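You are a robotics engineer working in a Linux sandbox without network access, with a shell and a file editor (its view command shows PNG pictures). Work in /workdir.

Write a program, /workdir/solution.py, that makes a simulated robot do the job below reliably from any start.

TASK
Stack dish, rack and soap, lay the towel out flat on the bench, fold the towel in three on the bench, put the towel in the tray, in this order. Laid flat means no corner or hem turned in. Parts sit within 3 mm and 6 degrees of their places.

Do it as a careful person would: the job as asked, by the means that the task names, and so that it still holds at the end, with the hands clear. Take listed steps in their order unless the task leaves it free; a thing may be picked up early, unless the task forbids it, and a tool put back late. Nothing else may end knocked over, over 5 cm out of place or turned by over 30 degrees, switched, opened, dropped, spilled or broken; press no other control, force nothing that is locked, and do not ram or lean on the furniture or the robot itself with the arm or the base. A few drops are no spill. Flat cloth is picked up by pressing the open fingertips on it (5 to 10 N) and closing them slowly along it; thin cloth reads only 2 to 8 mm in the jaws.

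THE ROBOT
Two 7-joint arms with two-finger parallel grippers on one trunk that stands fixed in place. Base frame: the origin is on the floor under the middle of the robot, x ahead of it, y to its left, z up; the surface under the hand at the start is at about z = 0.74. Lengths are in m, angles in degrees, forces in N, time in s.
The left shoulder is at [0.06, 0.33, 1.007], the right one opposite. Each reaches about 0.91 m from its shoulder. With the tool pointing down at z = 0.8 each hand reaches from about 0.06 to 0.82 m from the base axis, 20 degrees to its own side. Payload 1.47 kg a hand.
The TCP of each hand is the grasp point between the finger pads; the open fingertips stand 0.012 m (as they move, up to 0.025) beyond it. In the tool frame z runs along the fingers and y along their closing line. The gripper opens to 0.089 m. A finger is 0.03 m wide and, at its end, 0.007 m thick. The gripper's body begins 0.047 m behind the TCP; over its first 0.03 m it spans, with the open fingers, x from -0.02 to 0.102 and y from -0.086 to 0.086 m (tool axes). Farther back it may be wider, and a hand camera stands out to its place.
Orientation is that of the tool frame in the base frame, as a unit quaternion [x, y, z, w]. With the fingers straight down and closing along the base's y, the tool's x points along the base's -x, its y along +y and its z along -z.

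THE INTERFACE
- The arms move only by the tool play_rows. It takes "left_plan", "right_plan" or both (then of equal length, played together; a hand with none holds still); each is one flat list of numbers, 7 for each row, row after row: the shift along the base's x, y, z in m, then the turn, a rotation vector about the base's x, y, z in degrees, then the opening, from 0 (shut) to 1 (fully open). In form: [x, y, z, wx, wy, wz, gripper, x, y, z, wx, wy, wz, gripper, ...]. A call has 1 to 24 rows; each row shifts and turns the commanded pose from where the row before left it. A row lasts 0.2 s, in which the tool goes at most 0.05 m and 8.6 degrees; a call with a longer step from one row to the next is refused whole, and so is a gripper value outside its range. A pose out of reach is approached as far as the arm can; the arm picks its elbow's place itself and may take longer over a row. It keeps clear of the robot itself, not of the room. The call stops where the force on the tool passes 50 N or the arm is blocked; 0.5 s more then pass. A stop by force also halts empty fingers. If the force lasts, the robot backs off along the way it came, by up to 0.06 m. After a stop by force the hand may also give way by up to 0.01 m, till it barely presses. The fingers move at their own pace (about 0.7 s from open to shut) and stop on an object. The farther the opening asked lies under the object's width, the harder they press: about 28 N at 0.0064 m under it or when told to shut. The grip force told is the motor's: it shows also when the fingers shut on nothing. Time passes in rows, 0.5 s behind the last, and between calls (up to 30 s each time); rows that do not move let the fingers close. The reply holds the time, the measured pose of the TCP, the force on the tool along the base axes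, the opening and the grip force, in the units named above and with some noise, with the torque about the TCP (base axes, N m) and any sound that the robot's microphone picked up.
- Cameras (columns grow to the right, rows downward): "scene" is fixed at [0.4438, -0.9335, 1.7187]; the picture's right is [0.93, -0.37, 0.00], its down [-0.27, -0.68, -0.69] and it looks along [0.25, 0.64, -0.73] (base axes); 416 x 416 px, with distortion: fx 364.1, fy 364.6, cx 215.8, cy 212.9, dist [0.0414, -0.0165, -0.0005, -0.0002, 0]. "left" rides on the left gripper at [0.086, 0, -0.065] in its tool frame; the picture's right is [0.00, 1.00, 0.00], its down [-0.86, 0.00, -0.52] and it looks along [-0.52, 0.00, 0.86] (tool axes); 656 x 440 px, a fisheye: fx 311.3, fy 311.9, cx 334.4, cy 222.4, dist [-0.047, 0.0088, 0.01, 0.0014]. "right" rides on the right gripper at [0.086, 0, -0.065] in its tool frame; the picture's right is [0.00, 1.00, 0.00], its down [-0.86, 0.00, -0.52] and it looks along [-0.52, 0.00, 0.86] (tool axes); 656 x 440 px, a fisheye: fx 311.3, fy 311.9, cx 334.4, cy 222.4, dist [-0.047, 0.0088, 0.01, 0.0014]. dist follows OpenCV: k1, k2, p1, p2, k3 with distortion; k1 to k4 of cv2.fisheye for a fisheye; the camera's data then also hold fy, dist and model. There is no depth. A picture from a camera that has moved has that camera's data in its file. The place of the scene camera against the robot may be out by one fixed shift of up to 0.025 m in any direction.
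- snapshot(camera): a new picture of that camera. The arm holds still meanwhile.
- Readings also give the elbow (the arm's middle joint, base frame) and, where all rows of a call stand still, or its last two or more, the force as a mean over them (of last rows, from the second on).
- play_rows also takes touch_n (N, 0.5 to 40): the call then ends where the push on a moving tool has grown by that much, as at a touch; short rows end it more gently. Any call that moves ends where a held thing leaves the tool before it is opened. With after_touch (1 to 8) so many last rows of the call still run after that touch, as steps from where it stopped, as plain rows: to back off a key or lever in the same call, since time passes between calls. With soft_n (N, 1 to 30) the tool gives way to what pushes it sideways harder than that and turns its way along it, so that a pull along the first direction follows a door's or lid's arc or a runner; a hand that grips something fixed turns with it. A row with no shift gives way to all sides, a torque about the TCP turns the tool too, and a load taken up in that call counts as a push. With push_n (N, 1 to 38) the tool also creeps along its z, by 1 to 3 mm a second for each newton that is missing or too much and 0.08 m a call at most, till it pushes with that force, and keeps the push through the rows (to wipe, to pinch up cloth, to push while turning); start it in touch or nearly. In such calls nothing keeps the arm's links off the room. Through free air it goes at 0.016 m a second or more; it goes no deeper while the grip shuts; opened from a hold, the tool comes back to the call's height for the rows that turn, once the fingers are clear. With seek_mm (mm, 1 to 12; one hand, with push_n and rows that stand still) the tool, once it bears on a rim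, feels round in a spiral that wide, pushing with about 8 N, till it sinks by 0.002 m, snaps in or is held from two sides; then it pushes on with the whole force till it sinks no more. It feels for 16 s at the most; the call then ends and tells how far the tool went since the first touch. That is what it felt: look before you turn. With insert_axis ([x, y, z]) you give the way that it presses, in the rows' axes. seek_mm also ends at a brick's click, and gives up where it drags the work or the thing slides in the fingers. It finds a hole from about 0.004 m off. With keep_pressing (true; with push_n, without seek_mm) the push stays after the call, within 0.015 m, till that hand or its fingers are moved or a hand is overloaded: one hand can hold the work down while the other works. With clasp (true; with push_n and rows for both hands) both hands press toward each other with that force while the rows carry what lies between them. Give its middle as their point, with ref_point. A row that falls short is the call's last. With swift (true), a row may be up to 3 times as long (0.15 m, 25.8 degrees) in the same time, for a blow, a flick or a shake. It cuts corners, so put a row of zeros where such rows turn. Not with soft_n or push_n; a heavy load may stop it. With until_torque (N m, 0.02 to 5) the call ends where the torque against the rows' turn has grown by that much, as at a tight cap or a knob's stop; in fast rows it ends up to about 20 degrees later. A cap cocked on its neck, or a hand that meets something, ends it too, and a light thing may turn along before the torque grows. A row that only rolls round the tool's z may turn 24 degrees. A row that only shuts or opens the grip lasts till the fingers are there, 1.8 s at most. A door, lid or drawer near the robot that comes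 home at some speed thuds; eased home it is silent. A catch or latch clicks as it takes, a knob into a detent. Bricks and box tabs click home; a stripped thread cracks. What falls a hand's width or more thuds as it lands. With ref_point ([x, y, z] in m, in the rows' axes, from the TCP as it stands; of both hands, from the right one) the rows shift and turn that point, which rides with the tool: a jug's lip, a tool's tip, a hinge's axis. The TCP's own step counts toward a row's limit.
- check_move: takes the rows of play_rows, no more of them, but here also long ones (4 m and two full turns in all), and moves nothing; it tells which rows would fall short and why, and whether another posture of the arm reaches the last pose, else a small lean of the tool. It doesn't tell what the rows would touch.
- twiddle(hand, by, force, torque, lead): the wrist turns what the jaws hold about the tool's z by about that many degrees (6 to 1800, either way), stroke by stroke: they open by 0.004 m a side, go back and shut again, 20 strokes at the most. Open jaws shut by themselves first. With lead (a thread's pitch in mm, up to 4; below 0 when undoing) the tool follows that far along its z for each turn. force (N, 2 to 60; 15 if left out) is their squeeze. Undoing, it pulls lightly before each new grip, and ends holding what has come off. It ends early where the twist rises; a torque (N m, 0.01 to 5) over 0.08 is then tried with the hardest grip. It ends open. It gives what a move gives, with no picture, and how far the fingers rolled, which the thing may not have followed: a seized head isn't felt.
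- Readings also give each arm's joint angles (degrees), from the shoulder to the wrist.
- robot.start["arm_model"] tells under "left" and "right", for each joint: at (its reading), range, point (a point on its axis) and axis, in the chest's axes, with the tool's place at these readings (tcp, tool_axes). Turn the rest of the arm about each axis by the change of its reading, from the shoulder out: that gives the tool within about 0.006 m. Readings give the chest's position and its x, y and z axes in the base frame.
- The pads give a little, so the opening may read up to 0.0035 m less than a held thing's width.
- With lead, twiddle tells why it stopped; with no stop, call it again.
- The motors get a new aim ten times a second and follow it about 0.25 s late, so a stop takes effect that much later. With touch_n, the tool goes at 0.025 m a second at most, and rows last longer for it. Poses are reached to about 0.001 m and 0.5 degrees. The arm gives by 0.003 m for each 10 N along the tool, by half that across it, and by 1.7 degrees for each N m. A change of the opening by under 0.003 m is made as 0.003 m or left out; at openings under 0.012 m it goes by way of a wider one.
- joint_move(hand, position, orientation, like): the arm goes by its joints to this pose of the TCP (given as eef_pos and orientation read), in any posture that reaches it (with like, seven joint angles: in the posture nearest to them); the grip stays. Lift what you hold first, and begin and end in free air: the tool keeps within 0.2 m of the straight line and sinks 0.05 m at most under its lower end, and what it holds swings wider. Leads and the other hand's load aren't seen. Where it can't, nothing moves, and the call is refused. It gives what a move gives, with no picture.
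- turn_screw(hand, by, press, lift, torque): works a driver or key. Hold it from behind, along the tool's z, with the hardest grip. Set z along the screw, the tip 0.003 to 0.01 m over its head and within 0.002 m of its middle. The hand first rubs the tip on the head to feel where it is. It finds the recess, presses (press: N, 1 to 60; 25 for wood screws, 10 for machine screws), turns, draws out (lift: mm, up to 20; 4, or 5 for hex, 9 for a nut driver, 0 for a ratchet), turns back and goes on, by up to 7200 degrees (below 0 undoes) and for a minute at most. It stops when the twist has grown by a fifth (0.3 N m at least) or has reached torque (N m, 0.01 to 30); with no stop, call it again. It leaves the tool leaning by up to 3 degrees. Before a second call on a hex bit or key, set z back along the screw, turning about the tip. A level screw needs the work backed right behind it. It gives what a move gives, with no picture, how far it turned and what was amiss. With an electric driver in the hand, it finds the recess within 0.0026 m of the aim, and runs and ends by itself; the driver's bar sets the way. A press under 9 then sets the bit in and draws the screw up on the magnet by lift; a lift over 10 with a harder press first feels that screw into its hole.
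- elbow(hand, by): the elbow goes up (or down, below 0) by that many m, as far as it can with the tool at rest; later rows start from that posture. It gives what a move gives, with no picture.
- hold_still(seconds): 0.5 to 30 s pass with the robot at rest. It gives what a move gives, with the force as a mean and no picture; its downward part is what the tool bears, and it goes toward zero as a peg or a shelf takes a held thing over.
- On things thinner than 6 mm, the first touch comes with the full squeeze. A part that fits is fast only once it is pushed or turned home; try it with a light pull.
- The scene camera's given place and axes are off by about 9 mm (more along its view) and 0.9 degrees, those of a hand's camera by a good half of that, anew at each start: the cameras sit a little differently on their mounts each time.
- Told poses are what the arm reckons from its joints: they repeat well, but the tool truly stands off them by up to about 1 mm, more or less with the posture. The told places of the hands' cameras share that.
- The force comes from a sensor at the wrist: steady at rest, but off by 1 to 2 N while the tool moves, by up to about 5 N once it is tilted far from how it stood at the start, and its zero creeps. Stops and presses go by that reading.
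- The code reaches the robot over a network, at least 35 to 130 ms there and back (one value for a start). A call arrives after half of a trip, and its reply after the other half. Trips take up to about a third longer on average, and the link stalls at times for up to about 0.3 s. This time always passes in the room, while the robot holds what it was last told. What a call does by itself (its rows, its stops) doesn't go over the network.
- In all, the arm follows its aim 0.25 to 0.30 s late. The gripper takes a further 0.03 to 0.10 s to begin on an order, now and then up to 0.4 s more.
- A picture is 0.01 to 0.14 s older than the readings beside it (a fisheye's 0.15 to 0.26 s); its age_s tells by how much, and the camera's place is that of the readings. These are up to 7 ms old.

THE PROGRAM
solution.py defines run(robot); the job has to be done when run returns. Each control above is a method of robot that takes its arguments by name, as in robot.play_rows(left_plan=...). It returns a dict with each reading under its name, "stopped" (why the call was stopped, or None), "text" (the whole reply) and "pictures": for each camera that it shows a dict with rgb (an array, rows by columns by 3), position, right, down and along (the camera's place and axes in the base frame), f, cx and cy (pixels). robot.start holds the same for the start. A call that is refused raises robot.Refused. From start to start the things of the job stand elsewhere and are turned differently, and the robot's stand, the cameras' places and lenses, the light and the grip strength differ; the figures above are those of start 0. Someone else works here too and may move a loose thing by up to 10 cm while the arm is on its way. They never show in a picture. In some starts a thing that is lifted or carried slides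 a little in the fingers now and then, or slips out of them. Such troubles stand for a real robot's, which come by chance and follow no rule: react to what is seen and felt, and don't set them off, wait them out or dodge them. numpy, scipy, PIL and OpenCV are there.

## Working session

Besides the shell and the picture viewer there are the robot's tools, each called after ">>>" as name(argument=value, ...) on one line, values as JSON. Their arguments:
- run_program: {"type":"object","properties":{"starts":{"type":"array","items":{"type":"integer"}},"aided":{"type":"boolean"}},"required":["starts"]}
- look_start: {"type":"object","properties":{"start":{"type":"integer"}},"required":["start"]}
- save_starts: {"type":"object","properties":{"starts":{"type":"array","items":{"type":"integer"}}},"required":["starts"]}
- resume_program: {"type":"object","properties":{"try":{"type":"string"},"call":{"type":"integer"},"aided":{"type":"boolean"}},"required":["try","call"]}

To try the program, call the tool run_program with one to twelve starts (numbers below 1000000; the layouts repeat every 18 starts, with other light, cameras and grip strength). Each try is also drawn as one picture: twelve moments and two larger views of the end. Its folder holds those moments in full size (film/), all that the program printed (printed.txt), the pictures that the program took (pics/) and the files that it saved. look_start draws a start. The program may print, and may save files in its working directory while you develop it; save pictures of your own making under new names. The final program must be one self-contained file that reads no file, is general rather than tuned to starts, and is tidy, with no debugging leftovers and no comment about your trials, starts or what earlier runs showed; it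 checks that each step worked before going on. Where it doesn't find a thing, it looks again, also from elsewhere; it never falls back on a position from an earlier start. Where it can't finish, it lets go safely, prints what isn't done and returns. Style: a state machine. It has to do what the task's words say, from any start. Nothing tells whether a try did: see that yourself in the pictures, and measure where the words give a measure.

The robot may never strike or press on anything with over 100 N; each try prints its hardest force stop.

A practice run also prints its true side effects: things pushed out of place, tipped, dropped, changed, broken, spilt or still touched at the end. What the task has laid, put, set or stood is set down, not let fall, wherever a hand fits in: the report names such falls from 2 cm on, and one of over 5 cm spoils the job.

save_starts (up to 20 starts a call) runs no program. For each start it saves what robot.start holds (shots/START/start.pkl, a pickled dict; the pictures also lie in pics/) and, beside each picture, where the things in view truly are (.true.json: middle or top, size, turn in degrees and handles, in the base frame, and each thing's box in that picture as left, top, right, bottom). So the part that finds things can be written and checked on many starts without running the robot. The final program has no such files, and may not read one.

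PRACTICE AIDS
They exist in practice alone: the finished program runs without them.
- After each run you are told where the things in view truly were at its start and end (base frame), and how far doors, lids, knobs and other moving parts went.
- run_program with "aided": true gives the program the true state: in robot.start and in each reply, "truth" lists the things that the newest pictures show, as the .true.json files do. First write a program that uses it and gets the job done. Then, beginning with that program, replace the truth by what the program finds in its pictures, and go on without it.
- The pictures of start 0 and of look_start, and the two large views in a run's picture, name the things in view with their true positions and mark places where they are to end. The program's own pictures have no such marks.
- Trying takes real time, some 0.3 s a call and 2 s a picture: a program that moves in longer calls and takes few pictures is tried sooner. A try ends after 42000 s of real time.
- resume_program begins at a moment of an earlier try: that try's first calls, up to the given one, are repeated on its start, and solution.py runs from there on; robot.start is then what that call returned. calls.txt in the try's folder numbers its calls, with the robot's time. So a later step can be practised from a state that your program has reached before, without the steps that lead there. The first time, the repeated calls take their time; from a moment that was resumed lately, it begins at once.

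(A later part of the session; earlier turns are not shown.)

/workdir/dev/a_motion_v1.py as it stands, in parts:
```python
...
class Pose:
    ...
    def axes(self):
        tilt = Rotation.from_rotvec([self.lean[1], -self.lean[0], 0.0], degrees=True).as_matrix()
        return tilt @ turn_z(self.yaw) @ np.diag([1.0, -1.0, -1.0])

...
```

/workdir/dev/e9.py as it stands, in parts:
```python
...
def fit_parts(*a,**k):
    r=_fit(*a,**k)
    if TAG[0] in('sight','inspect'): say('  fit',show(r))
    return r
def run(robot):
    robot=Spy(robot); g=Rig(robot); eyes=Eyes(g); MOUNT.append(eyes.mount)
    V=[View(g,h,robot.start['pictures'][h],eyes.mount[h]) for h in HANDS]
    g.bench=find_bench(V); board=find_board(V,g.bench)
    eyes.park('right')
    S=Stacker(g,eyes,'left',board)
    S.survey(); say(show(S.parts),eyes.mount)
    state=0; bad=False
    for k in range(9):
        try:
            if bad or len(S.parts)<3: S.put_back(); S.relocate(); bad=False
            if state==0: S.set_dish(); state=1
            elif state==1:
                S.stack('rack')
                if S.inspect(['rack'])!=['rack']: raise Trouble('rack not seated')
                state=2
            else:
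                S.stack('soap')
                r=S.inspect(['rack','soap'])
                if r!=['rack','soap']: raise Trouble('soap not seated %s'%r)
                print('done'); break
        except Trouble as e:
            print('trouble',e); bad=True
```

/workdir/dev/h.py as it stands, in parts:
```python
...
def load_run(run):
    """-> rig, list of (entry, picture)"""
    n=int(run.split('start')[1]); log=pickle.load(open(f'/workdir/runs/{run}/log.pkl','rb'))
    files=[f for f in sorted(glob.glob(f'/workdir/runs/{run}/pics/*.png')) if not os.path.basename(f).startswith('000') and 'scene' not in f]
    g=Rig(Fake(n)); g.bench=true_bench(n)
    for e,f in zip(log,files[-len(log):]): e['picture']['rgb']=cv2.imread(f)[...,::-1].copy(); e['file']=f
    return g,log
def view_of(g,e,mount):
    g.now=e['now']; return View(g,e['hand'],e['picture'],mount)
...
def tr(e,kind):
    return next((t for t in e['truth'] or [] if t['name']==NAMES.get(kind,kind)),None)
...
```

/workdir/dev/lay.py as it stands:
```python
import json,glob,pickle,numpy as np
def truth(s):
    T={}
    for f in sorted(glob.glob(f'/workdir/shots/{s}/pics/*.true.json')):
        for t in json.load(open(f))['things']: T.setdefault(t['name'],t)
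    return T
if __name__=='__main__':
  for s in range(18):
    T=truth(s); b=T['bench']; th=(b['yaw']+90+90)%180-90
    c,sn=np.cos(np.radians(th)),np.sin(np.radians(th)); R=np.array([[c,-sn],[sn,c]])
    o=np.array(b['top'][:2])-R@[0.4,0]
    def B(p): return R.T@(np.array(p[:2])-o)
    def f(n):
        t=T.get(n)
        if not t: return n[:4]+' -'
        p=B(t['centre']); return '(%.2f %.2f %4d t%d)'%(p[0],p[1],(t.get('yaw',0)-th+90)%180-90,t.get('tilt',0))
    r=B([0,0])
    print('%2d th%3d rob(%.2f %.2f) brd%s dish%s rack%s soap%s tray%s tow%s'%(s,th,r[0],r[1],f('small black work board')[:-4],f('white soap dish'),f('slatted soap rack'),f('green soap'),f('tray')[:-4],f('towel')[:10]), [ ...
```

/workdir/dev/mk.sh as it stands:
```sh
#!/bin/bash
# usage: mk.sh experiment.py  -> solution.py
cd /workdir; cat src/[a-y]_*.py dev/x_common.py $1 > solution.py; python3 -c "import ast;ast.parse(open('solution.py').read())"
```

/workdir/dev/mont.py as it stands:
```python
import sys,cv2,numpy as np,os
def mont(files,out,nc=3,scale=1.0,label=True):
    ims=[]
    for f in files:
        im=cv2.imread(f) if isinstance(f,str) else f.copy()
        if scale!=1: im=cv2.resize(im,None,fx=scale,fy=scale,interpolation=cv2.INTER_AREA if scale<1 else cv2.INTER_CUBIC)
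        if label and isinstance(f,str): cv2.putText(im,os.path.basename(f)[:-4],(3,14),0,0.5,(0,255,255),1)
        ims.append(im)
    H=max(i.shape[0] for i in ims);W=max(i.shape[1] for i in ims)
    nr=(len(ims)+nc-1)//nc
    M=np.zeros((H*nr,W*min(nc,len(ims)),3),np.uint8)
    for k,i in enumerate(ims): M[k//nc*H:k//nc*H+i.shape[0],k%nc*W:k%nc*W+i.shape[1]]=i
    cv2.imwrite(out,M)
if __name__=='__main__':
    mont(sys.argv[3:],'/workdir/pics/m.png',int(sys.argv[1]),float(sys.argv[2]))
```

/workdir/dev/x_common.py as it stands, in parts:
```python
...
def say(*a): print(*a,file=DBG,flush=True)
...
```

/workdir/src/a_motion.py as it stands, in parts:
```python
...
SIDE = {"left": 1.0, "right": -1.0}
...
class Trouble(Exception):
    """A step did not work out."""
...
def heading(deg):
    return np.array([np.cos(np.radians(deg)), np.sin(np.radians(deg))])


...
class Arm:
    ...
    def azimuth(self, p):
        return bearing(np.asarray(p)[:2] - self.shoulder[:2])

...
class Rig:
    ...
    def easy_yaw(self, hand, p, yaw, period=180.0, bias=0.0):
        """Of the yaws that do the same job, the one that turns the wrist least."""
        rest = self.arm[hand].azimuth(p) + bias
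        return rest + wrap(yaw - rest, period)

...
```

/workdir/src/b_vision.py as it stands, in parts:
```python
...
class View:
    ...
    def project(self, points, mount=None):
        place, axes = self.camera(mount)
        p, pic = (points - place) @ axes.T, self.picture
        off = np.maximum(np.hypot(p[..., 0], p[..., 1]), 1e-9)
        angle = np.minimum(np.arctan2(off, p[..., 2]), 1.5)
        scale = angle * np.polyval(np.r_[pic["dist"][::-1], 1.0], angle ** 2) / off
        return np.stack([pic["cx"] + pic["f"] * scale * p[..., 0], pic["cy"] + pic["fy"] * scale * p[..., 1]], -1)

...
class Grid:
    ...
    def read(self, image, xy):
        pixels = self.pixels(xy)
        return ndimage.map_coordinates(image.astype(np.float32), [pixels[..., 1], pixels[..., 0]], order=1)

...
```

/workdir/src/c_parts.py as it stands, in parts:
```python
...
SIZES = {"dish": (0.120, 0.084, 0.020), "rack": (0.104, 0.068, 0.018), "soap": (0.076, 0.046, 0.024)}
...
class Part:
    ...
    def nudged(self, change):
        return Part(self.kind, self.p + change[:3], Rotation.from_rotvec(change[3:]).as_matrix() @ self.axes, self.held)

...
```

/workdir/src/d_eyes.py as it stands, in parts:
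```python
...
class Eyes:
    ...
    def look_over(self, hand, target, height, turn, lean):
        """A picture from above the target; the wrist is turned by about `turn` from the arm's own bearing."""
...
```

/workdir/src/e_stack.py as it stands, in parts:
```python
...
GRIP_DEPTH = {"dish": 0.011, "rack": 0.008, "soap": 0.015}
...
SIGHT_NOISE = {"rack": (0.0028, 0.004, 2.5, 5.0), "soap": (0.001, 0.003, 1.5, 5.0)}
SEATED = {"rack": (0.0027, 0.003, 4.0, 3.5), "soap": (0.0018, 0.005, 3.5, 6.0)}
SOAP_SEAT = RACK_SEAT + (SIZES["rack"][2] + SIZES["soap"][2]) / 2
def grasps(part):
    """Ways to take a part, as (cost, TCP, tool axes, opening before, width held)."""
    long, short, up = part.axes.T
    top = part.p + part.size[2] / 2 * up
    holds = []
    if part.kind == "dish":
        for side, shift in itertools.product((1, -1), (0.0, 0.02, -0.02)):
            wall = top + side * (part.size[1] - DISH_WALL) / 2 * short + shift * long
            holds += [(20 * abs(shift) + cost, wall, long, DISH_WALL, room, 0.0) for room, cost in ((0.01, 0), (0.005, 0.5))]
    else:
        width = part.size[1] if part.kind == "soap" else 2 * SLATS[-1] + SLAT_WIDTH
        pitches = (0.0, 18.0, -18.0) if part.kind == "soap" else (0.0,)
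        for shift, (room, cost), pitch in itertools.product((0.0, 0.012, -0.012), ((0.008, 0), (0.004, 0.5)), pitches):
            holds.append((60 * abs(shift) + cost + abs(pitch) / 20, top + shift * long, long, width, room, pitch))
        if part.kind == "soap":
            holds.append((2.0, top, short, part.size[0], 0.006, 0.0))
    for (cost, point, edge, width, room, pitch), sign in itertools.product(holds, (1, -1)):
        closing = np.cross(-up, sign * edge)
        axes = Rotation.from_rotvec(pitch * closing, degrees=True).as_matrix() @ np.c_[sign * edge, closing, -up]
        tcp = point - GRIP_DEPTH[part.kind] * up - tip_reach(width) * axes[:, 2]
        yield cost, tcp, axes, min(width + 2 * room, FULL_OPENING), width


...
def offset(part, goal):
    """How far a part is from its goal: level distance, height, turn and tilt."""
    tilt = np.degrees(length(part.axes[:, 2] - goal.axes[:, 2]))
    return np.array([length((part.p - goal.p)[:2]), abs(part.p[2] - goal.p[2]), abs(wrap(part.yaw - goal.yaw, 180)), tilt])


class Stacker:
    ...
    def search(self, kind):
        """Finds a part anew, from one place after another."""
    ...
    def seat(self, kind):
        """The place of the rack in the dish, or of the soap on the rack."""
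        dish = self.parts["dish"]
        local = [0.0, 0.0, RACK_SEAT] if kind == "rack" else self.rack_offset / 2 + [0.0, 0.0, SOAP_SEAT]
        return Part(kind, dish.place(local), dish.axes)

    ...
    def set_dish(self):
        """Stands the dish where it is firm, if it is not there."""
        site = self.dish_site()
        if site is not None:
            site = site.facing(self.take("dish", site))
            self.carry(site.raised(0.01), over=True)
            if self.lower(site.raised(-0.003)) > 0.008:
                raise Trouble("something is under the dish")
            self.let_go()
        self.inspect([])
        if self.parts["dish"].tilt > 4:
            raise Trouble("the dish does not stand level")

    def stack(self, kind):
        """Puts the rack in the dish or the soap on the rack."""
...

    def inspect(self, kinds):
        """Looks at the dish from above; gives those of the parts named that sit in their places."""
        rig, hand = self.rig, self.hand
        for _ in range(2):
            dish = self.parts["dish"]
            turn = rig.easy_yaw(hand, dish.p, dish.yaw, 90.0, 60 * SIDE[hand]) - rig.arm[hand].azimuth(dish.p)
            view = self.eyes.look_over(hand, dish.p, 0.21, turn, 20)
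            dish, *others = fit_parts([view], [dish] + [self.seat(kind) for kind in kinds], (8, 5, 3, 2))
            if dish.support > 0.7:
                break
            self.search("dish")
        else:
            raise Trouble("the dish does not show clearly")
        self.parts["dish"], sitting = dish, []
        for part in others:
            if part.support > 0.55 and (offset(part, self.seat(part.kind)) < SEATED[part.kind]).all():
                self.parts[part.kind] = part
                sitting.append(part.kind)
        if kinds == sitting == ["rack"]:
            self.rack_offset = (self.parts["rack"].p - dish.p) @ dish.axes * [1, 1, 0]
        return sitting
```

>>> run_program(starts=[0,2,3,5,6,12], aided=true)

```text
start 0: the program ran to its end; ended at 103 s after 61 calls; force stops 0; side effects: none; picture: runs/016_start0/film.png
truly, at the start (base frame, m): white soap dish middle [0.648, 0.344, 0.762], turned 146.0 degrees; slatted soap rack middle [0.499, 0.274, 0.762], turned -81.0 degrees; green soap middle [0.407, 0.263, 0.765], turned -87.0 degrees; towel middle [0.526, 0.056, 0.764], its own corners [[0.499, -0.046, 0.743], [0.585, 0.03, 0.743], [0.617, 0.137, 0.743], [0.449, 0.002, 0.772]], 21% lying open; bench top [0.699, -0.065, 0.74], turned -94.0 degrees; tray inside top [0.519, -0.361, 0.745], turned -104.0 degrees; small black work board middle [0.511, 0.275, 0.746], turned -83.0 degrees; tray middle [0.519, -0.361, 0.754], turned -104.0 degrees
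truly, at the end (base frame, m): white soap dish middle [0.609, 0.303, 0.763], turned 97.0 degrees; slatted soap rack middle [0.61, 0.303, 0.768], turned -83.0 degrees; green soap middle [0.407, 0.263, 0.765], turned -87.0 degrees; towel middle [0.526, 0.056, 0.764], its own corners [[0.499, -0.046, 0.743], [0.585, 0.03, 0.743], [0.617, 0.137, 0.743], [0.449, 0.002, 0.772]], 21% lying open; bench top [0.699, -0.065, 0.74], turned -94.0 degrees; tray inside top [0.519, -0.361, 0.745], turned -104.0 degrees; small black work board middle [0.511, 0.275, 0.746], turned -83.0 degrees; tray middle [0.519, -0.361, 0.754], turned -104.0 degrees
trouble rack not seated
trouble the left arm finds no way
trouble the left arm finds no way
trouble the left arm finds no way
trouble the left arm finds no way
trouble the left arm finds no way
trouble the left arm finds no way
trouble the left arm finds no way

start 2: the program ran to its end; ended at 107 s after 67 calls; force stops 0; side effects: none; picture: runs/016_start2/film.png
truly, at the start (base frame, m): white soap dish middle [0.583, 0.5, 0.762], turned -2.0 degrees; slatted soap rack middle [0.602, 0.347, 0.756], turned 103.0 degrees; green soap middle [0.411, 0.318, 0.765], turned 172.0 degrees; towel middle [0.575, 0.139, 0.767], its own corners [[0.577, 0.049, 0.743], [0.642, 0.133, 0.743], [0.635, 0.26, 0.743], [0.564, 0.068, 0.788]], 20% lying open; bench top [0.749, 0.095, 0.74], turned -78.0 degrees; tray inside top [0.637, -0.241, 0.745], turned -76.0 degrees; small black work board middle [0.462, 0.394, 0.746], turned -78.0 degrees; tray middle [0.637, -0.241, 0.754], turned -76.0 degrees
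truly, at the end (base frame, m): white soap dish middle [0.458, 0.423, 0.763], turned 12.0 degrees; slatted soap rack middle [0.459, 0.423, 0.768], turned 12.0 degrees; green soap middle [0.411, 0.318, 0.765], turned 172.0 degrees; towel middle [0.575, 0.139, 0.767], its own corners [[0.577, 0.049, 0.743], [0.642, 0.133, 0.743], [0.635, 0.26, 0.743], [0.564, 0.068, 0.788]], 20% lying open; bench top [0.749, 0.095, 0.74], turned -78.0 degrees; tray inside top [0.637, -0.241, 0.745], turned -76.0 degrees; small black work board middle [0.462, 0.394, 0.746], turned -78.0 degrees; tray middle [0.637, -0.241, 0.754], turned -76.0 degrees
trouble the dish has been moved
trouble rack not seated
trouble the left arm finds no way
trouble the left arm finds no way
trouble the left arm finds no way
trouble the left arm finds no way
trouble the left arm finds no way
trouble the left arm finds no way

start 3: the program ran to its end; ended at 95 s after 60 calls; force stops 0; side effects: none; picture: runs/016_start3/film.png
truly, at the start (base frame, m): white soap dish middle [0.394, 0.759, 0.763], turned -102.0 degrees; slatted soap rack middle [0.3, 0.663, 0.762], turned -66.0 degrees; green soap middle [0.214, 0.61, 0.765], turned 109.0 degrees; towel middle [0.562, 0.381, 0.765], its own corners [[0.591, 0.295, 0.743], [0.626, 0.394, 0.743], [0.591, 0.499, 0.743], [0.537, 0.304, 0.786]], 20% lying open; bench top [0.689, 0.444, 0.74], turned -59.0 degrees; tray inside top [0.718, 0.084, 0.745], turned -71.0 degrees; small black work board middle [0.311, 0.667, 0.746], turned -68.0 degrees
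truly, at the end (base frame, m): white soap dish middle [0.39, 0.719, 0.763], turned -67.0 degrees; slatted soap rack middle [0.39, 0.719, 0.768], turned -67.0 degrees; green soap middle [0.39, 0.719, 0.789], turned 113.0 degrees; towel middle [0.562, 0.381, 0.765], its own corners [[0.591, 0.295, 0.743], [0.626, 0.394, 0.743], [0.591, 0.499, 0.743], [0.537, 0.304, 0.786]], 20% lying open; bench top [0.689, 0.444, 0.74], turned -59.0 degrees; tray inside top [0.718, 0.084, 0.745], turned -71.0 degrees; small black work board middle [0.311, 0.667, 0.746], turned -68.0 degrees
done

start 5: the program ran to its end; ended at 108 s after 69 calls; force stops 0; side effects: none; picture: runs/016_start5/film.png
truly, at the start (base frame, m): white soap dish middle [0.534, 0.354, 0.762], turned 53.0 degrees; slatted soap rack middle [0.386, 0.231, 0.756], turned -101.0 degrees; green soap middle [0.309, 0.297, 0.765], turned -101.0 degrees; towel middle [0.371, -0.081, 0.759], its own corners [[0.384, -0.185, 0.743], [0.444, -0.097, 0.743], [0.434, 0.01, 0.746], [0.219, -0.088, 0.743]], 32% lying open; bench top [0.615, -0.083, 0.74], turned -91.0 degrees; tray inside top [0.415, -0.415, 0.745], turned -87.0 degrees; small black work board middle [0.413, 0.285, 0.746], turned -97.0 degrees; tray middle [0.415, -0.415, 0.754], turned -87.0 degrees
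truly, at the end (base frame, m): white soap dish middle [0.504, 0.289, 0.763], turned 83.0 degrees; slatted soap rack middle [0.504, 0.289, 0.768], turned -97.0 degrees; green soap middle [0.309, 0.297, 0.765], turned -101.0 degrees; towel middle [0.371, -0.081, 0.759], its own corners [[0.384, -0.185, 0.743], [0.444, -0.097, 0.743], [0.434, 0.01, 0.746], [0.219, -0.088, 0.743]], 32% lying open; bench top [0.615, -0.083, 0.74], turned -91.0 degrees; tray inside top [0.415, -0.415, 0.745], turned -87.0 degrees; small black work board middle [0.413, 0.285, 0.746], turned -97.0 degrees; tray middle [0.415, -0.415, 0.754], turned -87.0 degrees
trouble rack not seated
trouble the left arm finds no way
trouble the left arm finds no way
trouble the left arm finds no way
trouble the left arm finds no way
trouble the left arm finds no way
trouble the left arm finds no way
trouble the left arm finds no way

start 6: the program ran to its end; ended at 137 s after 87 calls; force stops 0; side effects: none; picture: runs/016_start6/film.png
truly, at the start (base frame, m): white soap dish middle [0.531, 0.143, 0.763], turned -22.0 degrees; slatted soap rack middle [0.422, 0.283, 0.756], turned -79.0 degrees; green soap middle [0.318, 0.286, 0.765], turned 127.0 degrees; towel middle [0.51, -0.123, 0.765], its own corners [[0.484, -0.221, 0.743], [0.57, -0.147, 0.743], [0.599, -0.031, 0.743], [0.438, -0.18, 0.777]], 21% lying open; bench top [0.65, -0.137, 0.74], turned -91.0 degrees; tray inside top [0.452, -0.421, 0.745], turned -95.0 degrees; small black work board middle [0.419, 0.217, 0.746], turned -93.0 degrees; tray middle [0.452, -0.421, 0.754], turned -95.0 degrees
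truly, at the end (base frame, m): white soap dish middle [0.521, 0.211, 0.763], turned -92.0 degrees; slatted soap rack middle [0.521, 0.211, 0.768], turned -92.0 degrees; green soap middle [0.522, 0.21, 0.789], turned 88.0 degrees; towel middle [0.51, -0.123, 0.765], its own corners [[0.484, -0.221, 0.743], [0.57, -0.147, 0.743], [0.599, -0.031, 0.743], [0.438, -0.18, 0.777]], 21% lying open; bench top [0.65, -0.137, 0.74], turned -91.0 degrees; tray inside top [0.452, -0.421, 0.745], turned -95.0 degrees; small black work board middle [0.419, 0.217, 0.746], turned -93.0 degrees; tray middle [0.452, -0.421, 0.754], turned -95.0 degrees
trouble soap not seated ['soap']
trouble the left arm finds no way
trouble the left arm finds no way
trouble the left arm finds no way
trouble the left arm finds no way
trouble the left arm finds no way
trouble the left arm finds no way

start 12: the program ran to its end; ended at 114 s after 70 calls; force stops 0; side effects: none; picture: runs/016_start12/film.png
truly, at the start (base frame, m): white soap dish middle [0.602, 0.281, 0.762], turned 72.0 degrees; slatted soap rack middle [0.443, 0.323, 0.762], turned -78.0 degrees; green soap middle [0.348, 0.292, 0.765], turned -103.0 degrees; towel middle [0.433, -0.014, 0.766], its own corners [[0.418, -0.109, 0.743], [0.492, -0.032, 0.744], [0.506, 0.105, 0.743], [0.411, -0.082, 0.798]], 20% lying open; bench top [0.638, -0.116, 0.74], turned -96.0 degrees; tray inside top [0.452, -0.358, 0.745], turned -103.0 degrees; small black work board middle [0.451, 0.275, 0.746], turned -99.0 degrees; tray middle [0.452, -0.358, 0.754], turned -103.0 degrees
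truly, at the end (base frame, m): white soap dish middle [0.553, 0.272, 0.763], turned 81.0 degrees; slatted soap rack middle [0.553, 0.271, 0.768], turned -99.0 degrees; green soap middle [0.553, 0.271, 0.789], turned -98.0 degrees; towel middle [0.433, -0.014, 0.766], its own corners [[0.418, -0.109, 0.743], [0.492, -0.032, 0.744], [0.506, 0.105, 0.743], [0.411, -0.082, 0.798]], 20% lying open; bench top [0.638, -0.116, 0.74], turned -96.0 degrees; tray inside top [0.452, -0.358, 0.745], turned -103.0 degrees; small black work board middle [0.451, 0.275, 0.746], turned -99.0 degrees; tray middle [0.452, -0.358, 0.754], turned -103.0 degrees
done
```

```bash
cd /workdir && for s in 0 2 3 5 6 12; do echo == $s; grep -E "fit|^< (lower|sight|inspect|off)|^> (sight|inspect)|touch_n=3" runs/016_start$s/debug.txt | cut -c1-200 | head -24; done | head -120
```

```text
== 0
# 19 play_7 t38.8 l [0.5714, 0.2979, 0.787] F [0.2, 0.0, 0.3] T [-0.07, 0.09, 0.0] op 0.0067 28.1 q 9 23 -5 118 3 38 -82 touch_n=3 stopped in row 7 (left hand): the force on the tool changed by as muc
< lower 0.0033
> inspect ()
  fit (dish[0.6094 0.3022 0.7638] y-83.2 t0.3 s1.00)
< inspect ()
> sight
  fit (rack[0.61   0.3033 0.7914] y-83.5 t2.1 s0.70)
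  fit (dish[0.6094 0.3018 0.7638] y-83.6 t0.0 s0.62)
< sight True
# 35 play_9 t65.2 l [0.6102, 0.3017, 0.7959] F [0.1, 0.1, -0.3] T [-0.01, 0.02, -0.01] op 0.0581 23.3 q 31 32 -31 107 22 46 84 touch_n=3 
< lower 0.0000
> inspect (rack)
  fit (dish[0.6097 0.3021 0.7636] y-83.2 t0.3 s1.00, rack[0.61   0.3027 0.7667] y-83.1 t4.1 s0.84)
< inspect ()
== 2
# 31 play_7 t56.2 l [0.4658, 0.3859, 0.786] F [-0.1, -0.3, 0.7] T [0.08, 0.09, 0.0] op 0.0068 28.1 q -1 8 -6 141 1 30 2 touch_n=3 stopped in row 7 (left hand): the force on the tool changed by as much
< lower 0.0028
> inspect ()
  fit (dish[0.4578 0.423  0.7628] y11.8 t0.5 s1.00)
< inspect ()
> sight
  fit (rack[0.458 0.422 0.792] y-168.4 t5.3 s0.82)
  fit (dish[0.4575 0.4232 0.7631] y11.8 t0.0 s1.00)
< sight True
# 50 play_8 t86.2 l [0.4692, 0.4254, 0.7941] F [-0.1, 0.2, -0.5] T [-0.01, -0.03, 0.01] op 0.058 25.2 q -22 8 9 138 -2 32 0 touch_n=3 stopped in row 8 (left hand): the force on the tool changed by as 
< lower -0.0002
> inspect (rack)
  fit (dish[0.4581 0.4228 0.7627] y11.7 t0.2 s0.94, rack[0.4589 0.4229 0.766 ] y12.0 t3.9 s0.76)
< inspect ()
== 3
# 21 play_7 t39.8 l [0.3545, 0.704, 0.7866] F [0.5, -0.1, 0.2] T [-0.02, -0.02, -0.03] op 0.0069 25.3 q -39 18 -12 127 7 35 56 touch_n=3 stopped in row 7 (left hand): the force on the tool changed by 
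< lower 0.0035
> inspect ()
  fit (dish[0.3899 0.7188 0.7633] y113.0 t0.4 s1.00)
< inspect ()
> sight
  fit (rack[0.3898 0.7197 0.791 ] y-67.2 t2.3 s0.73)
  fit (dish[0.3899 0.7193 0.7635] y113.0 t0.0 s0.88)
< sight True
# 39 play_8 t65.1 l [0.3905, 0.719, 0.7948] F [0.3, -0.1, -0.1] T [0.02, 0.05, 0.0] op 0.0581 22.2 q -34 23 -15 118 9 39 57 touch_n=3 
< lower 0.0003
> inspect (rack)
  fit (dish[0.3903 0.7193 0.7635] y113.1 t0.1 s1.00, rack[0.3898 0.7194 0.7666] y113.0 t2.5 s0.85)
< inspect (rack)
> sight
  fit (soap[0.3902 0.7188 0.799 ] y-66.6 t1.1 s1.00)
  fit (dish[0.3904 0.7193 0.7638] y113.1 t0.0 s0.81)
< sight True
# 56 play_6 t90.0 l [0.3906, 0.7186, 0.8095] F [0.6, 0.1, 0.3] T [0.03, 0.09, 0.0] op 0.0459 23.4 q -22 23 -28 118 15 42 52 touch_n=3 stopped in row 6 (left hand): the force on the tool changed by as 
< lower 0.0021
> inspect (rack, soap)
  fit (dish[0.3902 0.7196 0.7631] y113.0 t0.2 s1.00, rack[0.3892 0.7192 0.7652] y113.3 t0.9 s0.87, soap[0.3898 0.7199 0.7882] y113.1 t0.3 s1.00)
< inspect (rack, soap)
== 5
# 25 play_7 t48.3 l [0.5419, 0.2843, 0.7864] F [0.0, 0.3, -0.2] T [-0.1, -0.02, 0.0] op 0.0067 27.6 q -112 -43 112 121 53 52 52 touch_n=3 stopped in row 7 (left hand): the force on the tool changed by
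< lower 0.0029
> inspect ()
  fit (dish[0.5034 0.2892 0.763 ] y83.0 t0.2 s1.00)
< inspect ()
> sight
  fit (rack[0.5037 0.2897 0.7915] y83.5 t3.9 s0.76)
  fit (dish[0.5033 0.289  0.7627] y82.9 t0.0 s0.68)
< sight True
# 41 play_9 t72.1 l [0.5051, 0.3014, 0.7956] F [0.0, 0.0, -0.2] T [0.0, -0.01, 0.0] op 0.058 25.0 q 10 12 -6 133 2 34 85 touch_n=3 
< lower -0.0000
> inspect (rack)
  fit (dish[0.5034 0.2892 0.7629] y83.0 t0.1 s1.00, rack[0.5038 0.2891 0.7653] y83.2 t4.7 s0.84)
< inspect ()
== 6
# 23 play_7 t45.3 l [0.4826, 0.2134, 0.7865] F [-0.1, 0.0, 0.1] T [-0.09, -0.01, 0.0] op 0.0068 20.3 q -103 -25 119 133 37 39 -103 touch_n=3 stopped in row 7 (left hand): the force on the tool changed
< lower 0.0027
> inspect ()
  fit (dish[0.5214 0.2113 0.7629] y-91.9 t0.2 s1.00)
< inspect ()
> sight
  fit (rack[0.5213 0.2128 0.7895] y-91.7 t1.4 s0.76)
  fit (dish[0.5214 0.2117 0.763 ] y-91.8 t0.0 s0.92)
< sight True
# 44 play_8 t76.8 l [0.5204, 0.1975, 0.795] F [-0.2, 0.1, -0.3] T [-0.02, -0.03, 0.0] op 0.058 18.7 q -105 -33 119 123 42 46 75 touch_n=3 
< lower 0.0005
> inspect (rack)
  fit (dish[0.5213 0.2108 0.763 ] y-91.7 t0.4 s1.00, rack[0.5209 0.2102 0.7654] y-91.6 t2.2 s0.92)
< inspect (rack)
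> sight
  fit (soap[0.5213 0.2114 0.798 ] y-91.6 t1.4 s1.00)
  fit (dish[0.5212 0.2114 0.763 ] y-91.6 t0.0 s1.00)
< sight True
# 68 play_6 t113.4 l [0.5221, 0.211, 0.8088] F [-0.4, 0.0, 0.3] T [-0.03, -0.06, -0.01] op 0.0459 17.6 q 0 16 15 125 -6 39 -72 touch_n=3 stopped in row 6 (left hand): the force on the tool changed by 
< lower 0.0025
> inspect (rack, soap)
  fit (dish[0.5216 0.211  0.7629] y-91.7 t0.5 s1.00, rack[0.5208 0.2109 0.7658] y-91.2 t3.6 s0.61, soap[0.5225 0.2097 0.7876] y-91.8 t0.6 s1.00)
< inspect (soap)
== 12
# 25 play_7 t52.4 l [0.5922, 0.2675, 0.7874] F [0.0, 0.2, -0.2] T [0.08, -0.1, -0.02] op 0.0066 28.0 q 14 27 -7 112 5 40 84 touch_n=3 stopped in row 6 (left hand): the force on the tool changed by as 
< lower 0.0039
> inspect ()
  fit (dish[0.5536 0.2718 0.7639] y81.1 t0.3 s1.00)
< inspect ()
> sight
  fit (rack[0.5539 0.2736 0.7912] y-99.5 t0.9 s0.73)
  fit (dish[0.5535 0.2721 0.7635] y80.9 t0.0 s0.96)
< sight True
# 43 play_8 t77.4 l [0.5537, 0.2712, 0.797] F [-0.3, -0.1, -0.4] T [0.02, -0.05, 0.0] op 0.0581 27.2 q 19 20 -12 121 6 38 83 touch_n=3 
< lower 0.0004
> inspect (rack)
  fit (dish[0.5536 0.272  0.7638] y81.1 t0.0 s1.00, rack[0.5532 0.2709 0.7683] y81.3 t0.8 s0.83)
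< inspect (rack)
> sight
  fit (soap[0.5537 0.2706 0.7935] y80.8 t1.1 s1.00)
  fit (dish[0.554  0.2721 0.7635] y81.0 t0.0 s0.98)
< sight False
> sight
  fit (soap[0.5531 0.2714 0.7988] y80.9 t0.7 s1.00)
  fit (dish[0.5538 0.272  0.7636] y81.0 t0.0 s0.98)
< sight True
# 66 play_6 t108.2 l [0.5537, 0.2709, 0.8146] F [-0.1, -0.1, 0.2] T [-0.05, -0.05, 0.0] op 0.0458 26.4 q 31 19 -25 121 10 41 81 touch_n=3 stopped in row 6 (left hand): the force on the tool changed by
< lower 0.0019
```

```bash
cd /workdir && cat > dev/v6.py <<'EOF'
exec(open('/workdir/dev/h.py').read())
ims=[]
for s in (0,2,3,5,6,12):
    g,log=load_run(f'016_start{s}')
    for e in [x for x in log if x['tag']=='inspect'][1:]:
        t=tr(e,'dish'); v=view_of(g,e,e['mount']); c=v.project(np.array(t['centre'])).astype(int)
        ims.append(cv2.resize(v.rgb[max(c[1]-110,0):c[1]+110,c[0]-110:c[0]+110,::-1].astype(np.uint8),None,fx=1.5,fy=1.5,interpolation=cv2.INTER_CUBIC))
mont(ims,'pics/m.png',5)
EOF
python3 dev/v6.py
```

```text
(no output)
```

View /workdir/pics/m.png

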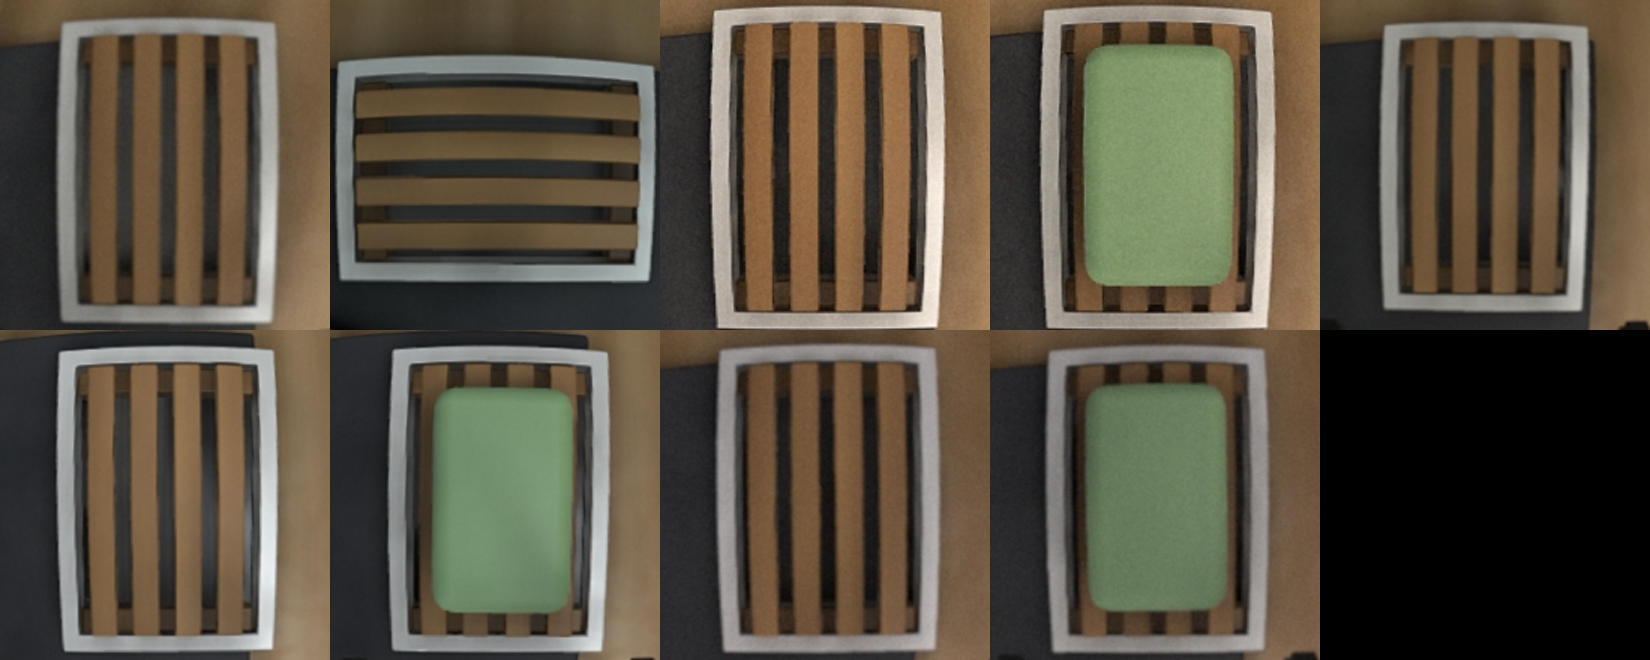

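```bash
cd /workdir && grep -B12 -A3 "TROUBLE the dish has" runs/016_start2/debug.txt | cut -c1-200 | head -20; python3 - <<'EOF'
p='src/e_stack.py'; s=open(p).read()
s=s.replace('"rack": (0.0027, 0.003, 4.0, 3.5)','"rack": (0.003, 0.0048, 4.0, 7.0)')
a=s.index('    def inspect(self')
s=s[:a]+'''    def inspect(self, top):
        """Looks at the stack from above; tells whether its top part sits as it should."""
        rig, hand = self.rig, self.hand
        upper = list(SIZES)[1:list(SIZES).index(top) + 1]
        for _ in range(2):
            dish = self.parts["dish"]
            turn = rig.easy_yaw(hand, dish.p, dish.yaw, 90.0, 60 * SIDE[hand]) - rig.arm[hand].azimuth(dish.p)
            view = self.eyes.look_over(hand, dish.p, 0.21, turn, 20)
            fitted = fit_parts([view], [dish] + [self.seat(kind) for kind in upper], (8, 5, 3, 2))
            if fitted[0].support > 0.7:
                break
            self.search("dish")
        else:
            raise Trouble("the dish does not show clearly")
        dish, part = fitted[0], fitted[-1]
        self.parts["dish"] = dish
        if top == "dish":
            return dish.tilt < 4
        if top == "rack":
            self.rack_offset = np.clip((part.p - dish.p) @ dish.axes, -0.0013, 0.0013) * [1, 1, 0]
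        self.parts.update({kind: self.seat(kind) for kind in upper})
        return part.support > 0.55 and (offset(part, self.seat(top)) < SEATED[top]).all()
'''
s=s.replace('''        self.inspect([])
        if self.parts["dish"].tilt > 4:
            raise Trouble("the dish does not stand level")
''','')
s=s.replace('''    for (cost, point, edge, width, room, pitch), sign in itertools.product(holds, (1, -1)):
''','''    for (cost, point, edge, width, room, pitch), sign, shallow in itertools.product(holds, (1, -1), (0.0, 0.003)):
''').replace("tcp = point - GRIP_DEPTH[part.kind] * up -","tcp = point - (GRIP_DEPTH[part.kind] - shallow) * up -").replace("yield cost, tcp,","yield cost + 1000 * shallow, tcp,")
open(p,'w').write(s)
EOF
python3 - <<'EOF'
p='/workdir/dev/e9.py'; s=open(p).read()
s=s.replace("if state==0: S.set_dish(); state=1","""if state==0:
                S.set_dish()
                if not S.inspect('dish'): raise Trouble('dish not level')
                state=1""")
s=s.replace("if S.inspect(['rack'])!=['rack']:","if not S.inspect('rack'):").replace("r=S.inspect(['rack','soap'])","r=S.inspect('soap')").replace("if r!=['rack','soap']:","if not r:")
s=s.replace("                S.stack('rack')","""                if OFF:
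                    a=int(board.angle*7)%8*45; d=S.parts['dish']; say('OFFSET',a); S.parts['dish']=d.nudged(np.r_[d.axes[:,:2]@heading(a)*0.0028,0,0,0])
                S.stack('rack')""")
s='OFF=True\n'+s
open(p,'w').write(s)
EOF
bash dev/mk.sh dev/e9.py
```

```text
< survey (view, view, view, view)
{dish:dish[0.5826 0.4992 0.7617] y-1.8 t17.6 s1.00, rack:rack[0.6014 0.3469 0.7553] y-77.1 t8.4 s0.94, soap:soap[0.4105 0.3176 0.7643] y-8.0 t0.0 s0.99} {'left': array([-0.0054,  0.0003,  0.0092, -0.0
> dish_site
< dish_site dish[0.4563 0.424  0.763 ] y12.0 t0.0 s0.00
> take dish dish[0.4563 0.424  0.763 ] y12.0 t0.0 s0.00
# 12 play_10 t26.5 l [0.5816, 0.4881, 0.8534] F [0.1, 0.0, -0.5] op 0.0888 0.0 q -20 26 -3 100 19 62 -35 
# 13 LOOK left [4] dish [0.583, 0.5, 0.762] y-2.0 t18 rack [0.602, 0.347, 0.756] y103.0 t8 soap [0.411, 0.318, 0.765] y172.0 t0
> recheck view dish
< recheck dish[0.5824 0.4992 0.7623] y-1.8 t18.0 s1.00
# 14 play_4 t28.1 l [0.5818, 0.4777, 0.8237] F [0.1, 0.1, -0.1] op 0.0268 0.1 q -19 28 -2 102 20 58 -35 
# 15 LOOK left [5] dish [0.543, 0.559, 0.75] y0.0 t0 rack [0.602, 0.347, 0.756] y103.0 t8 soap [0.411, 0.318, 0.765] y172.0 t0
> recheck view dish
< take TROUBLE the dish has been moved
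> put_back
> relocate
# 16 play_2 t29.9 l [0.5818, 0.4782, 0.8702] F [-0.1, 0.0, -0.3] op 0.0268 0.1 q -19 24 -2 100 19 64 -33 
```

>>> run_program(starts=[1,7,8,9,10,11], aided=true)

```text
start 1: the program ran to its end; ended at 91 s after 54 calls; force stops 0; side effects: none; picture: runs/017_start1/film.png
truly, at the start (base frame, m): white soap dish middle [0.473, 0.37, 0.763], turned -91.0 degrees; slatted soap rack middle [0.371, 0.372, 0.762], turned -89.0 degrees; green soap middle [0.273, 0.317, 0.765], turned -173.0 degrees; towel middle [0.47, 0.044, 0.764], its own corners [[0.491, -0.057, 0.743], [0.532, 0.046, 0.743], [0.497, 0.182, 0.743], [0.455, -0.027, 0.8]], 22% lying open; bench top [0.637, 0.022, 0.74], turned -87.0 degrees; tray inside top [0.487, -0.32, 0.745], turned -95.0 degrees; small black work board middle [0.383, 0.371, 0.746], turned -91.0 degrees; tray middle [0.487, -0.32, 0.754], turned -95.0 degrees
truly, at the end (base frame, m): white soap dish middle [0.474, 0.371, 0.763], turned -91.0 degrees; slatted soap rack middle [0.474, 0.372, 0.768], turned -91.0 degrees; green soap middle [0.474, 0.372, 0.789], turned -91.0 degrees; towel middle [0.47, 0.044, 0.764], its own corners [[0.491, -0.057, 0.743], [0.532, 0.046, 0.743], [0.497, 0.182, 0.743], [0.455, -0.027, 0.8]], 22% lying open; bench top [0.637, 0.022, 0.74], turned -87.0 degrees; tray inside top [0.487, -0.32, 0.745], turned -95.0 degrees; small black work board middle [0.383, 0.371, 0.746], turned -91.0 degrees; tray middle [0.487, -0.32, 0.754], turned -95.0 degrees
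done

start 7: the program ran to its end; ended at 167 s after 112 calls; force stops 0; side effects: none; picture: runs/017_start7/film.png
truly, at the start (base frame, m): white soap dish middle [0.575, 0.317, 0.763], turned 42.0 degrees; slatted soap rack middle [0.359, 0.312, 0.756], turned 63.0 degrees; green soap middle [0.36, 0.203, 0.765], turned -12.0 degrees; towel middle [0.511, -0.093, 0.765], its own corners [[0.526, -0.189, 0.743], [0.572, -0.091, 0.743], [0.552, 0.028, 0.743], [0.51, -0.167, 0.802]], 21% lying open; bench top [0.657, -0.114, 0.74], turned -93.0 degrees; tray inside top [0.482, -0.408, 0.745], turned -89.0 degrees; small black work board middle [0.46, 0.246, 0.746], turned -83.0 degrees; tray middle [0.482, -0.408, 0.754], turned -89.0 degrees
truly, at the end (base frame, m): white soap dish middle [0.538, 0.289, 0.763], turned 7.0 degrees; slatted soap rack middle [0.537, 0.289, 0.768], turned 6.0 degrees; green soap middle [0.538, 0.289, 0.789], turned 7.0 degrees; towel middle [0.511, -0.093, 0.765], its own corners [[0.526, -0.189, 0.743], [0.572, -0.091, 0.743], [0.552, 0.028, 0.743], [0.51, -0.167, 0.802]], 21% lying open; bench top [0.657, -0.114, 0.74], turned -93.0 degrees; tray inside top [0.482, -0.408, 0.745], turned -89.0 degrees; small black work board middle [0.46, 0.246, 0.746], turned -83.0 degrees; tray middle [0.482, -0.408, 0.754], turned -89.0 degrees
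done

start 8: the program ran to its end; ended at 89 s after 48 calls; force stops 0; side effects: none; picture: runs/017_start8/film.png
truly, at the start (base frame, m): white soap dish middle [0.494, 0.271, 0.763], turned -79.0 degrees; slatted soap rack middle [0.394, 0.252, 0.762], turned -77.0 degrees; green soap middle [0.303, 0.235, 0.765], turned -83.0 degrees; towel middle [0.407, -0.033, 0.762], its own corners [[0.403, -0.127, 0.743], [0.475, -0.049, 0.744], [0.493, 0.046, 0.743], [0.294, -0.061, 0.743]], 24% lying open; bench top [0.601, -0.115, 0.74], turned -92.0 degrees; tray inside top [0.418, -0.43, 0.745], turned -83.0 degrees; small black work board middle [0.406, 0.254, 0.746], turned -79.0 degrees; tray middle [0.418, -0.43, 0.754], turned -83.0 degrees
truly, at the end (base frame, m): white soap dish middle [0.494, 0.272, 0.763], turned -79.0 degrees; slatted soap rack middle [0.493, 0.271, 0.768], turned -79.0 degrees; green soap middle [0.493, 0.271, 0.789], turned -79.0 degrees; towel middle [0.407, -0.033, 0.762], its own corners [[0.403, -0.127, 0.743], [0.475, -0.049, 0.744], [0.493, 0.046, 0.743], [0.294, -0.061, 0.743]], 24% lying open; bench top [0.601, -0.115, 0.74], turned -92.0 degrees; tray inside top [0.418, -0.43, 0.745], turned -83.0 degrees; small black work board middle [0.406, 0.254, 0.746], turned -79.0 degrees; tray middle [0.418, -0.43, 0.754], turned -83.0 degrees
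done

start 9: the program ran to its end; ended at 128 s after 74 calls; force stops 0; side effects: none; picture: runs/017_start9/film.png
truly, at the start (base frame, m): white soap dish middle [0.559, 0.327, 0.763], turned 97.0 degrees; slatted soap rack middle [0.438, 0.323, 0.756], turned 87.0 degrees; green soap middle [0.396, 0.213, 0.765], turned 157.0 degrees; towel middle [0.546, -0.005, 0.766], its own corners [[0.549, -0.098, 0.743], [0.607, -0.011, 0.743], [0.591, 0.107, 0.743], [0.545, -0.061, 0.799]], 19% lying open; bench top [0.686, -0.065, 0.74], turned -86.0 degrees; tray inside top [0.53, -0.371, 0.745], turned -103.0 degrees; small black work board middle [0.444, 0.281, 0.746], turned -86.0 degrees; tray middle [0.53, -0.371, 0.754], turned -103.0 degrees
truly, at the end (base frame, m): white soap dish middle [0.542, 0.301, 0.763], turned 93.0 degrees; slatted soap rack middle [0.543, 0.301, 0.768], turned 93.0 degrees; green soap middle [0.543, 0.3, 0.789], turned 93.0 degrees; towel middle [0.546, -0.005, 0.766], its own corners [[0.549, -0.098, 0.743], [0.607, -0.011, 0.743], [0.591, 0.107, 0.743], [0.545, -0.061, 0.799]], 19% lying open; bench top [0.686, -0.065, 0.74], turned -86.0 degrees; tray inside top [0.53, -0.371, 0.745], turned -103.0 degrees; small black work board middle [0.444, 0.281, 0.746], turned -86.0 degrees; tray middle [0.53, -0.371, 0.754], turned -103.0 degrees
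done

start 10: the program ran to its end; ended at 124 s after 82 calls; force stops 0; side effects: none; picture: runs/017_start10/film.png
truly, at the start (base frame, m): white soap dish middle [0.57, 0.351, 0.763], turned 54.0 degrees; slatted soap rack middle [0.437, 0.317, 0.762], turned -93.0 degrees; green soap middle [0.344, 0.324, 0.765], turned -99.0 degrees; towel middle [0.488, 0.053, 0.768], its own corners [[0.48, -0.036, 0.743], [0.553, 0.04, 0.744], [0.564, 0.17, 0.743], [0.463, -0.019, 0.793]], 20% lying open; bench top [0.689, -0.054, 0.74], turned -87.0 degrees; tray inside top [0.523, -0.447, 0.745], turned -95.0 degrees; small black work board middle [0.449, 0.316, 0.746], turned -95.0 degrees
truly, at the end (base frame, m): white soap dish middle [0.55, 0.32, 0.763], turned 85.0 degrees; slatted soap rack middle [0.55, 0.319, 0.768], turned -95.0 degrees; green soap middle [0.344, 0.324, 0.765], turned -99.0 degrees; towel middle [0.488, 0.053, 0.768], its own corners [[0.48, -0.036, 0.743], [0.553, 0.04, 0.744], [0.564, 0.17, 0.743], [0.463, -0.019, 0.793]], 20% lying open; bench top [0.689, -0.054, 0.74], turned -87.0 degrees; tray inside top [0.523, -0.447, 0.745], turned -95.0 degrees; small black work board middle [0.449, 0.316, 0.746], turned -95.0 degrees; tray middle [0.523, -0.447, 0.754], turned -95.0 degrees
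trouble rack not seated
trouble the left arm finds no way
trouble the left arm finds no way
trouble the left arm finds no way
trouble the left arm finds no way
trouble the left arm finds no way
trouble the left arm finds no way
trouble the left arm finds no way

start 11: the program ran to its end; ended at 151 s after 90 calls; force stops 0; side effects: none; picture: runs/017_start11/film.png
truly, at the start (base frame, m): white soap dish middle [0.587, 0.325, 0.763], turned -84.0 degrees; slatted soap rack middle [0.461, 0.298, 0.762], turned -92.0 degrees; green soap middle [0.371, 0.361, 0.765], turned 153.0 degrees; towel middle [0.52, -0.103, 0.765], its own corners [[0.504, -0.202, 0.743], [0.58, -0.119, 0.744], [0.596, -0.016, 0.743], [0.459, -0.161, 0.78]], 20% lying open; bench top [0.691, -0.068, 0.74], turned -87.0 degrees; tray inside top [0.535, -0.367, 0.745], turned -94.0 degrees; small black work board middle [0.473, 0.297, 0.746], turned -94.0 degrees; tray middle [0.535, -0.367, 0.754], turned -94.0 degrees
truly, at the end (base frame, m): white soap dish middle [0.571, 0.307, 0.763], turned -94.0 degrees; slatted soap rack middle [0.57, 0.308, 0.768], turned -95.0 degrees; green soap middle [0.57, 0.307, 0.789], turned 86.0 degrees; towel middle [0.52, -0.103, 0.765], its own corners [[0.504, -0.202, 0.743], [0.58, -0.119, 0.744], [0.596, -0.016, 0.743], [0.459, -0.161, 0.78]], 20% lying open; bench top [0.691, -0.068, 0.74], turned -87.0 degrees; tray inside top [0.535, -0.367, 0.745], turned -94.0 degrees; small black work board middle [0.473, 0.297, 0.746], turned -94.0 degrees; tray middle [0.535, -0.367, 0.754], turned -94.0 degrees
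trouble the soap has been moved
done
```

```bash
cd /workdir && for s in 1 7 8 9 10 11; do echo == $s; sed -n '/OFFSET/,/> stack soap/p' runs/017_start$s/debug.txt | grep -E "OFFSET|fit \(dish.*rack|^< (lower|inspect|off)|touch_n=3|sight False" | sed 's/op 0.*touch_n=3//; s/in row.*//' | cut -c1-170 | head -20; done
```

```text
== 1
OFFSET 270
# 27 play_9 t50.6 l [0.4747, 0.37, 0.8054] F [-0.2, 0.0, -0.1] T [0.0, 0.0, 0.01]  stopped 
< lower 0.0083
< off_the_rim [-0.0013  0.0013 -0.    ]
# 32 play_8 t56.3 l [0.4741, 0.3714, 0.7973] F [0.0, -0.1, -0.4] T [0.01, 0.0, 0.0]  
< lower 0.0003
  fit (dish[0.4737 0.3702 0.764 ] y88.7 t0.2 s1.00, rack[0.4743 0.3703 0.7662] y88.9 t4.3 s0.79)
< inspect True
== 7
OFFSET 0
< sight False
# 46 play_9 t83.1 l [0.5381, 0.2875, 0.8018] F [0.3, -0.2, -0.4] T [0.03, 0.04, 0.0]  stopped 
< lower 0.0107
< off_the_rim [-0.0002  0.0013 -0.    ]
# 54 play_8 t91.1 l [0.5388, 0.2892, 0.8018] F [0.4, -0.2, 0.9] T [0.06, -0.04, -0.02]  stopped 
< lower 0.0107
< off_the_rim [-0.0013 -0.0001  0.    ]
# 62 play_9 t99.7 l [0.5362, 0.2888, 0.7966] F [0.6, -0.2, 0.1] T [0.04, 0.08, 0.0]  stopped 
< lower 0.0055
< off_the_rim [0.0013 0.0001 0.    ]
# 70 play_9 t107.9 l [0.5383, 0.2897, 0.8008] F [0.5, -0.2, -0.3] T [0.02, 0.07, 0.0]  stopped 
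< lower 0.0097
< off_the_rim [ 0.0011  0.0014 -0.    ]
# 78 play_9 t116.2 l [0.5391, 0.2901, 0.8002] F [-0.6, 0.3, 0.7] T [-0.02, -0.09, 0.0]  stopped 
< lower 0.0091
< off_the_rim [-0.0014  0.0011  0.    ]
# 86 play_9 t124.4 l [0.5377, 0.292, 0.8007] F [-0.1, -0.3, 0.7] T [0.05, -0.01, 0.01]  stopped 
< lower 0.0096
< off_the_rim [ 0.0001 -0.0013  0.    ]
== 8
OFFSET 225
# 26 play_8 t52.4 l [0.4928, 0.2726, 0.7947] F [0.2, -0.2, 0.9] T [0.01, 0.04, 0.0]  
< lower 0.0005
  fit (dish[0.4935 0.272  0.7627] y-79.6 t0.3 s0.99, rack[0.4925 0.2715 0.7657] y-79.5 t1.4 s0.88)
< inspect True
== 9
OFFSET 225
# 40 play_9 t73.5 l [0.5415, 0.3027, 0.8033] F [-0.1, -0.1, 0.0] T [0.02, 0.0, 0.01]  stopped 
< lower 0.0095
< off_the_rim [ 0.0014 -0.0012 -0.    ]
# 48 play_9 t83.1 l [0.5431, 0.3011, 0.7947] F [-0.3, -0.2, 0.2] T [0.03, -0.02, 0.0]  stopped 
< lower 0.0009
  fit (dish[0.5426 0.3012 0.7629] y-86.6 t0.3 s1.00, rack[0.5437 0.3015 0.7656] y-86.7 t3.7 s0.80)
< inspect True
== 10
OFFSET 225
# 41 play_9 t68.2 l [0.5514, 0.32, 0.8052] F [0.0, 0.3, 0.4] T [0.01, 0.01, 0.01]  stopped 
< lower 0.0098
< off_the_rim [-0.0013  0.0001  0.    ]
# 49 play_9 t77.3 l [0.5502, 0.32, 0.7949] F [0.2, 0.0, -0.2] T [0.01, 0.03, -0.01]  
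< lower -0.0005
  fit (dish[0.5497 0.3203 0.7634] y85.1 t0.1 s1.00, rack[0.5514 0.3162 0.774 ] y85.1 t9.7 s0.62)
< inspect False
OFFSET 225
OFFSET 225
OFFSET 225
OFFSET 225
OFFSET 225
OFFSET 225
OFFSET 225
== 11
OFFSET 225
# 41 play_9 t76.5 l [0.5708, 0.3054, 0.8028] F [-0.2, -0.1, -0.7] T [0.02, -0.03, 0.0]  stopped 
< lower 0.0085
< off_the_rim [ 0.0001  0.0013 -0.    ]
# 49 play_8 t85.0 l [0.5708, 0.306, 0.8025] F [-0.5, -0.8, -0.6] T [0.11, -0.08, 0.0]  stopped 
< lower 0.0082
< off_the_rim [-0.0013  0.0001  0.    ]
# 57 play_9 t94.0 l [0.5702, 0.3071, 0.7945] F [0.0, -0.5, -0.8] T [0.08, -0.01, 0.01]  
< lower 0.0002
  fit (dish[0.5706 0.3069 0.7631] y-94.4 t0.2 s0.98, rack[0.5699 0.3078 0.7658] y-94.4 t3.3 s0.85)
< inspect True
```

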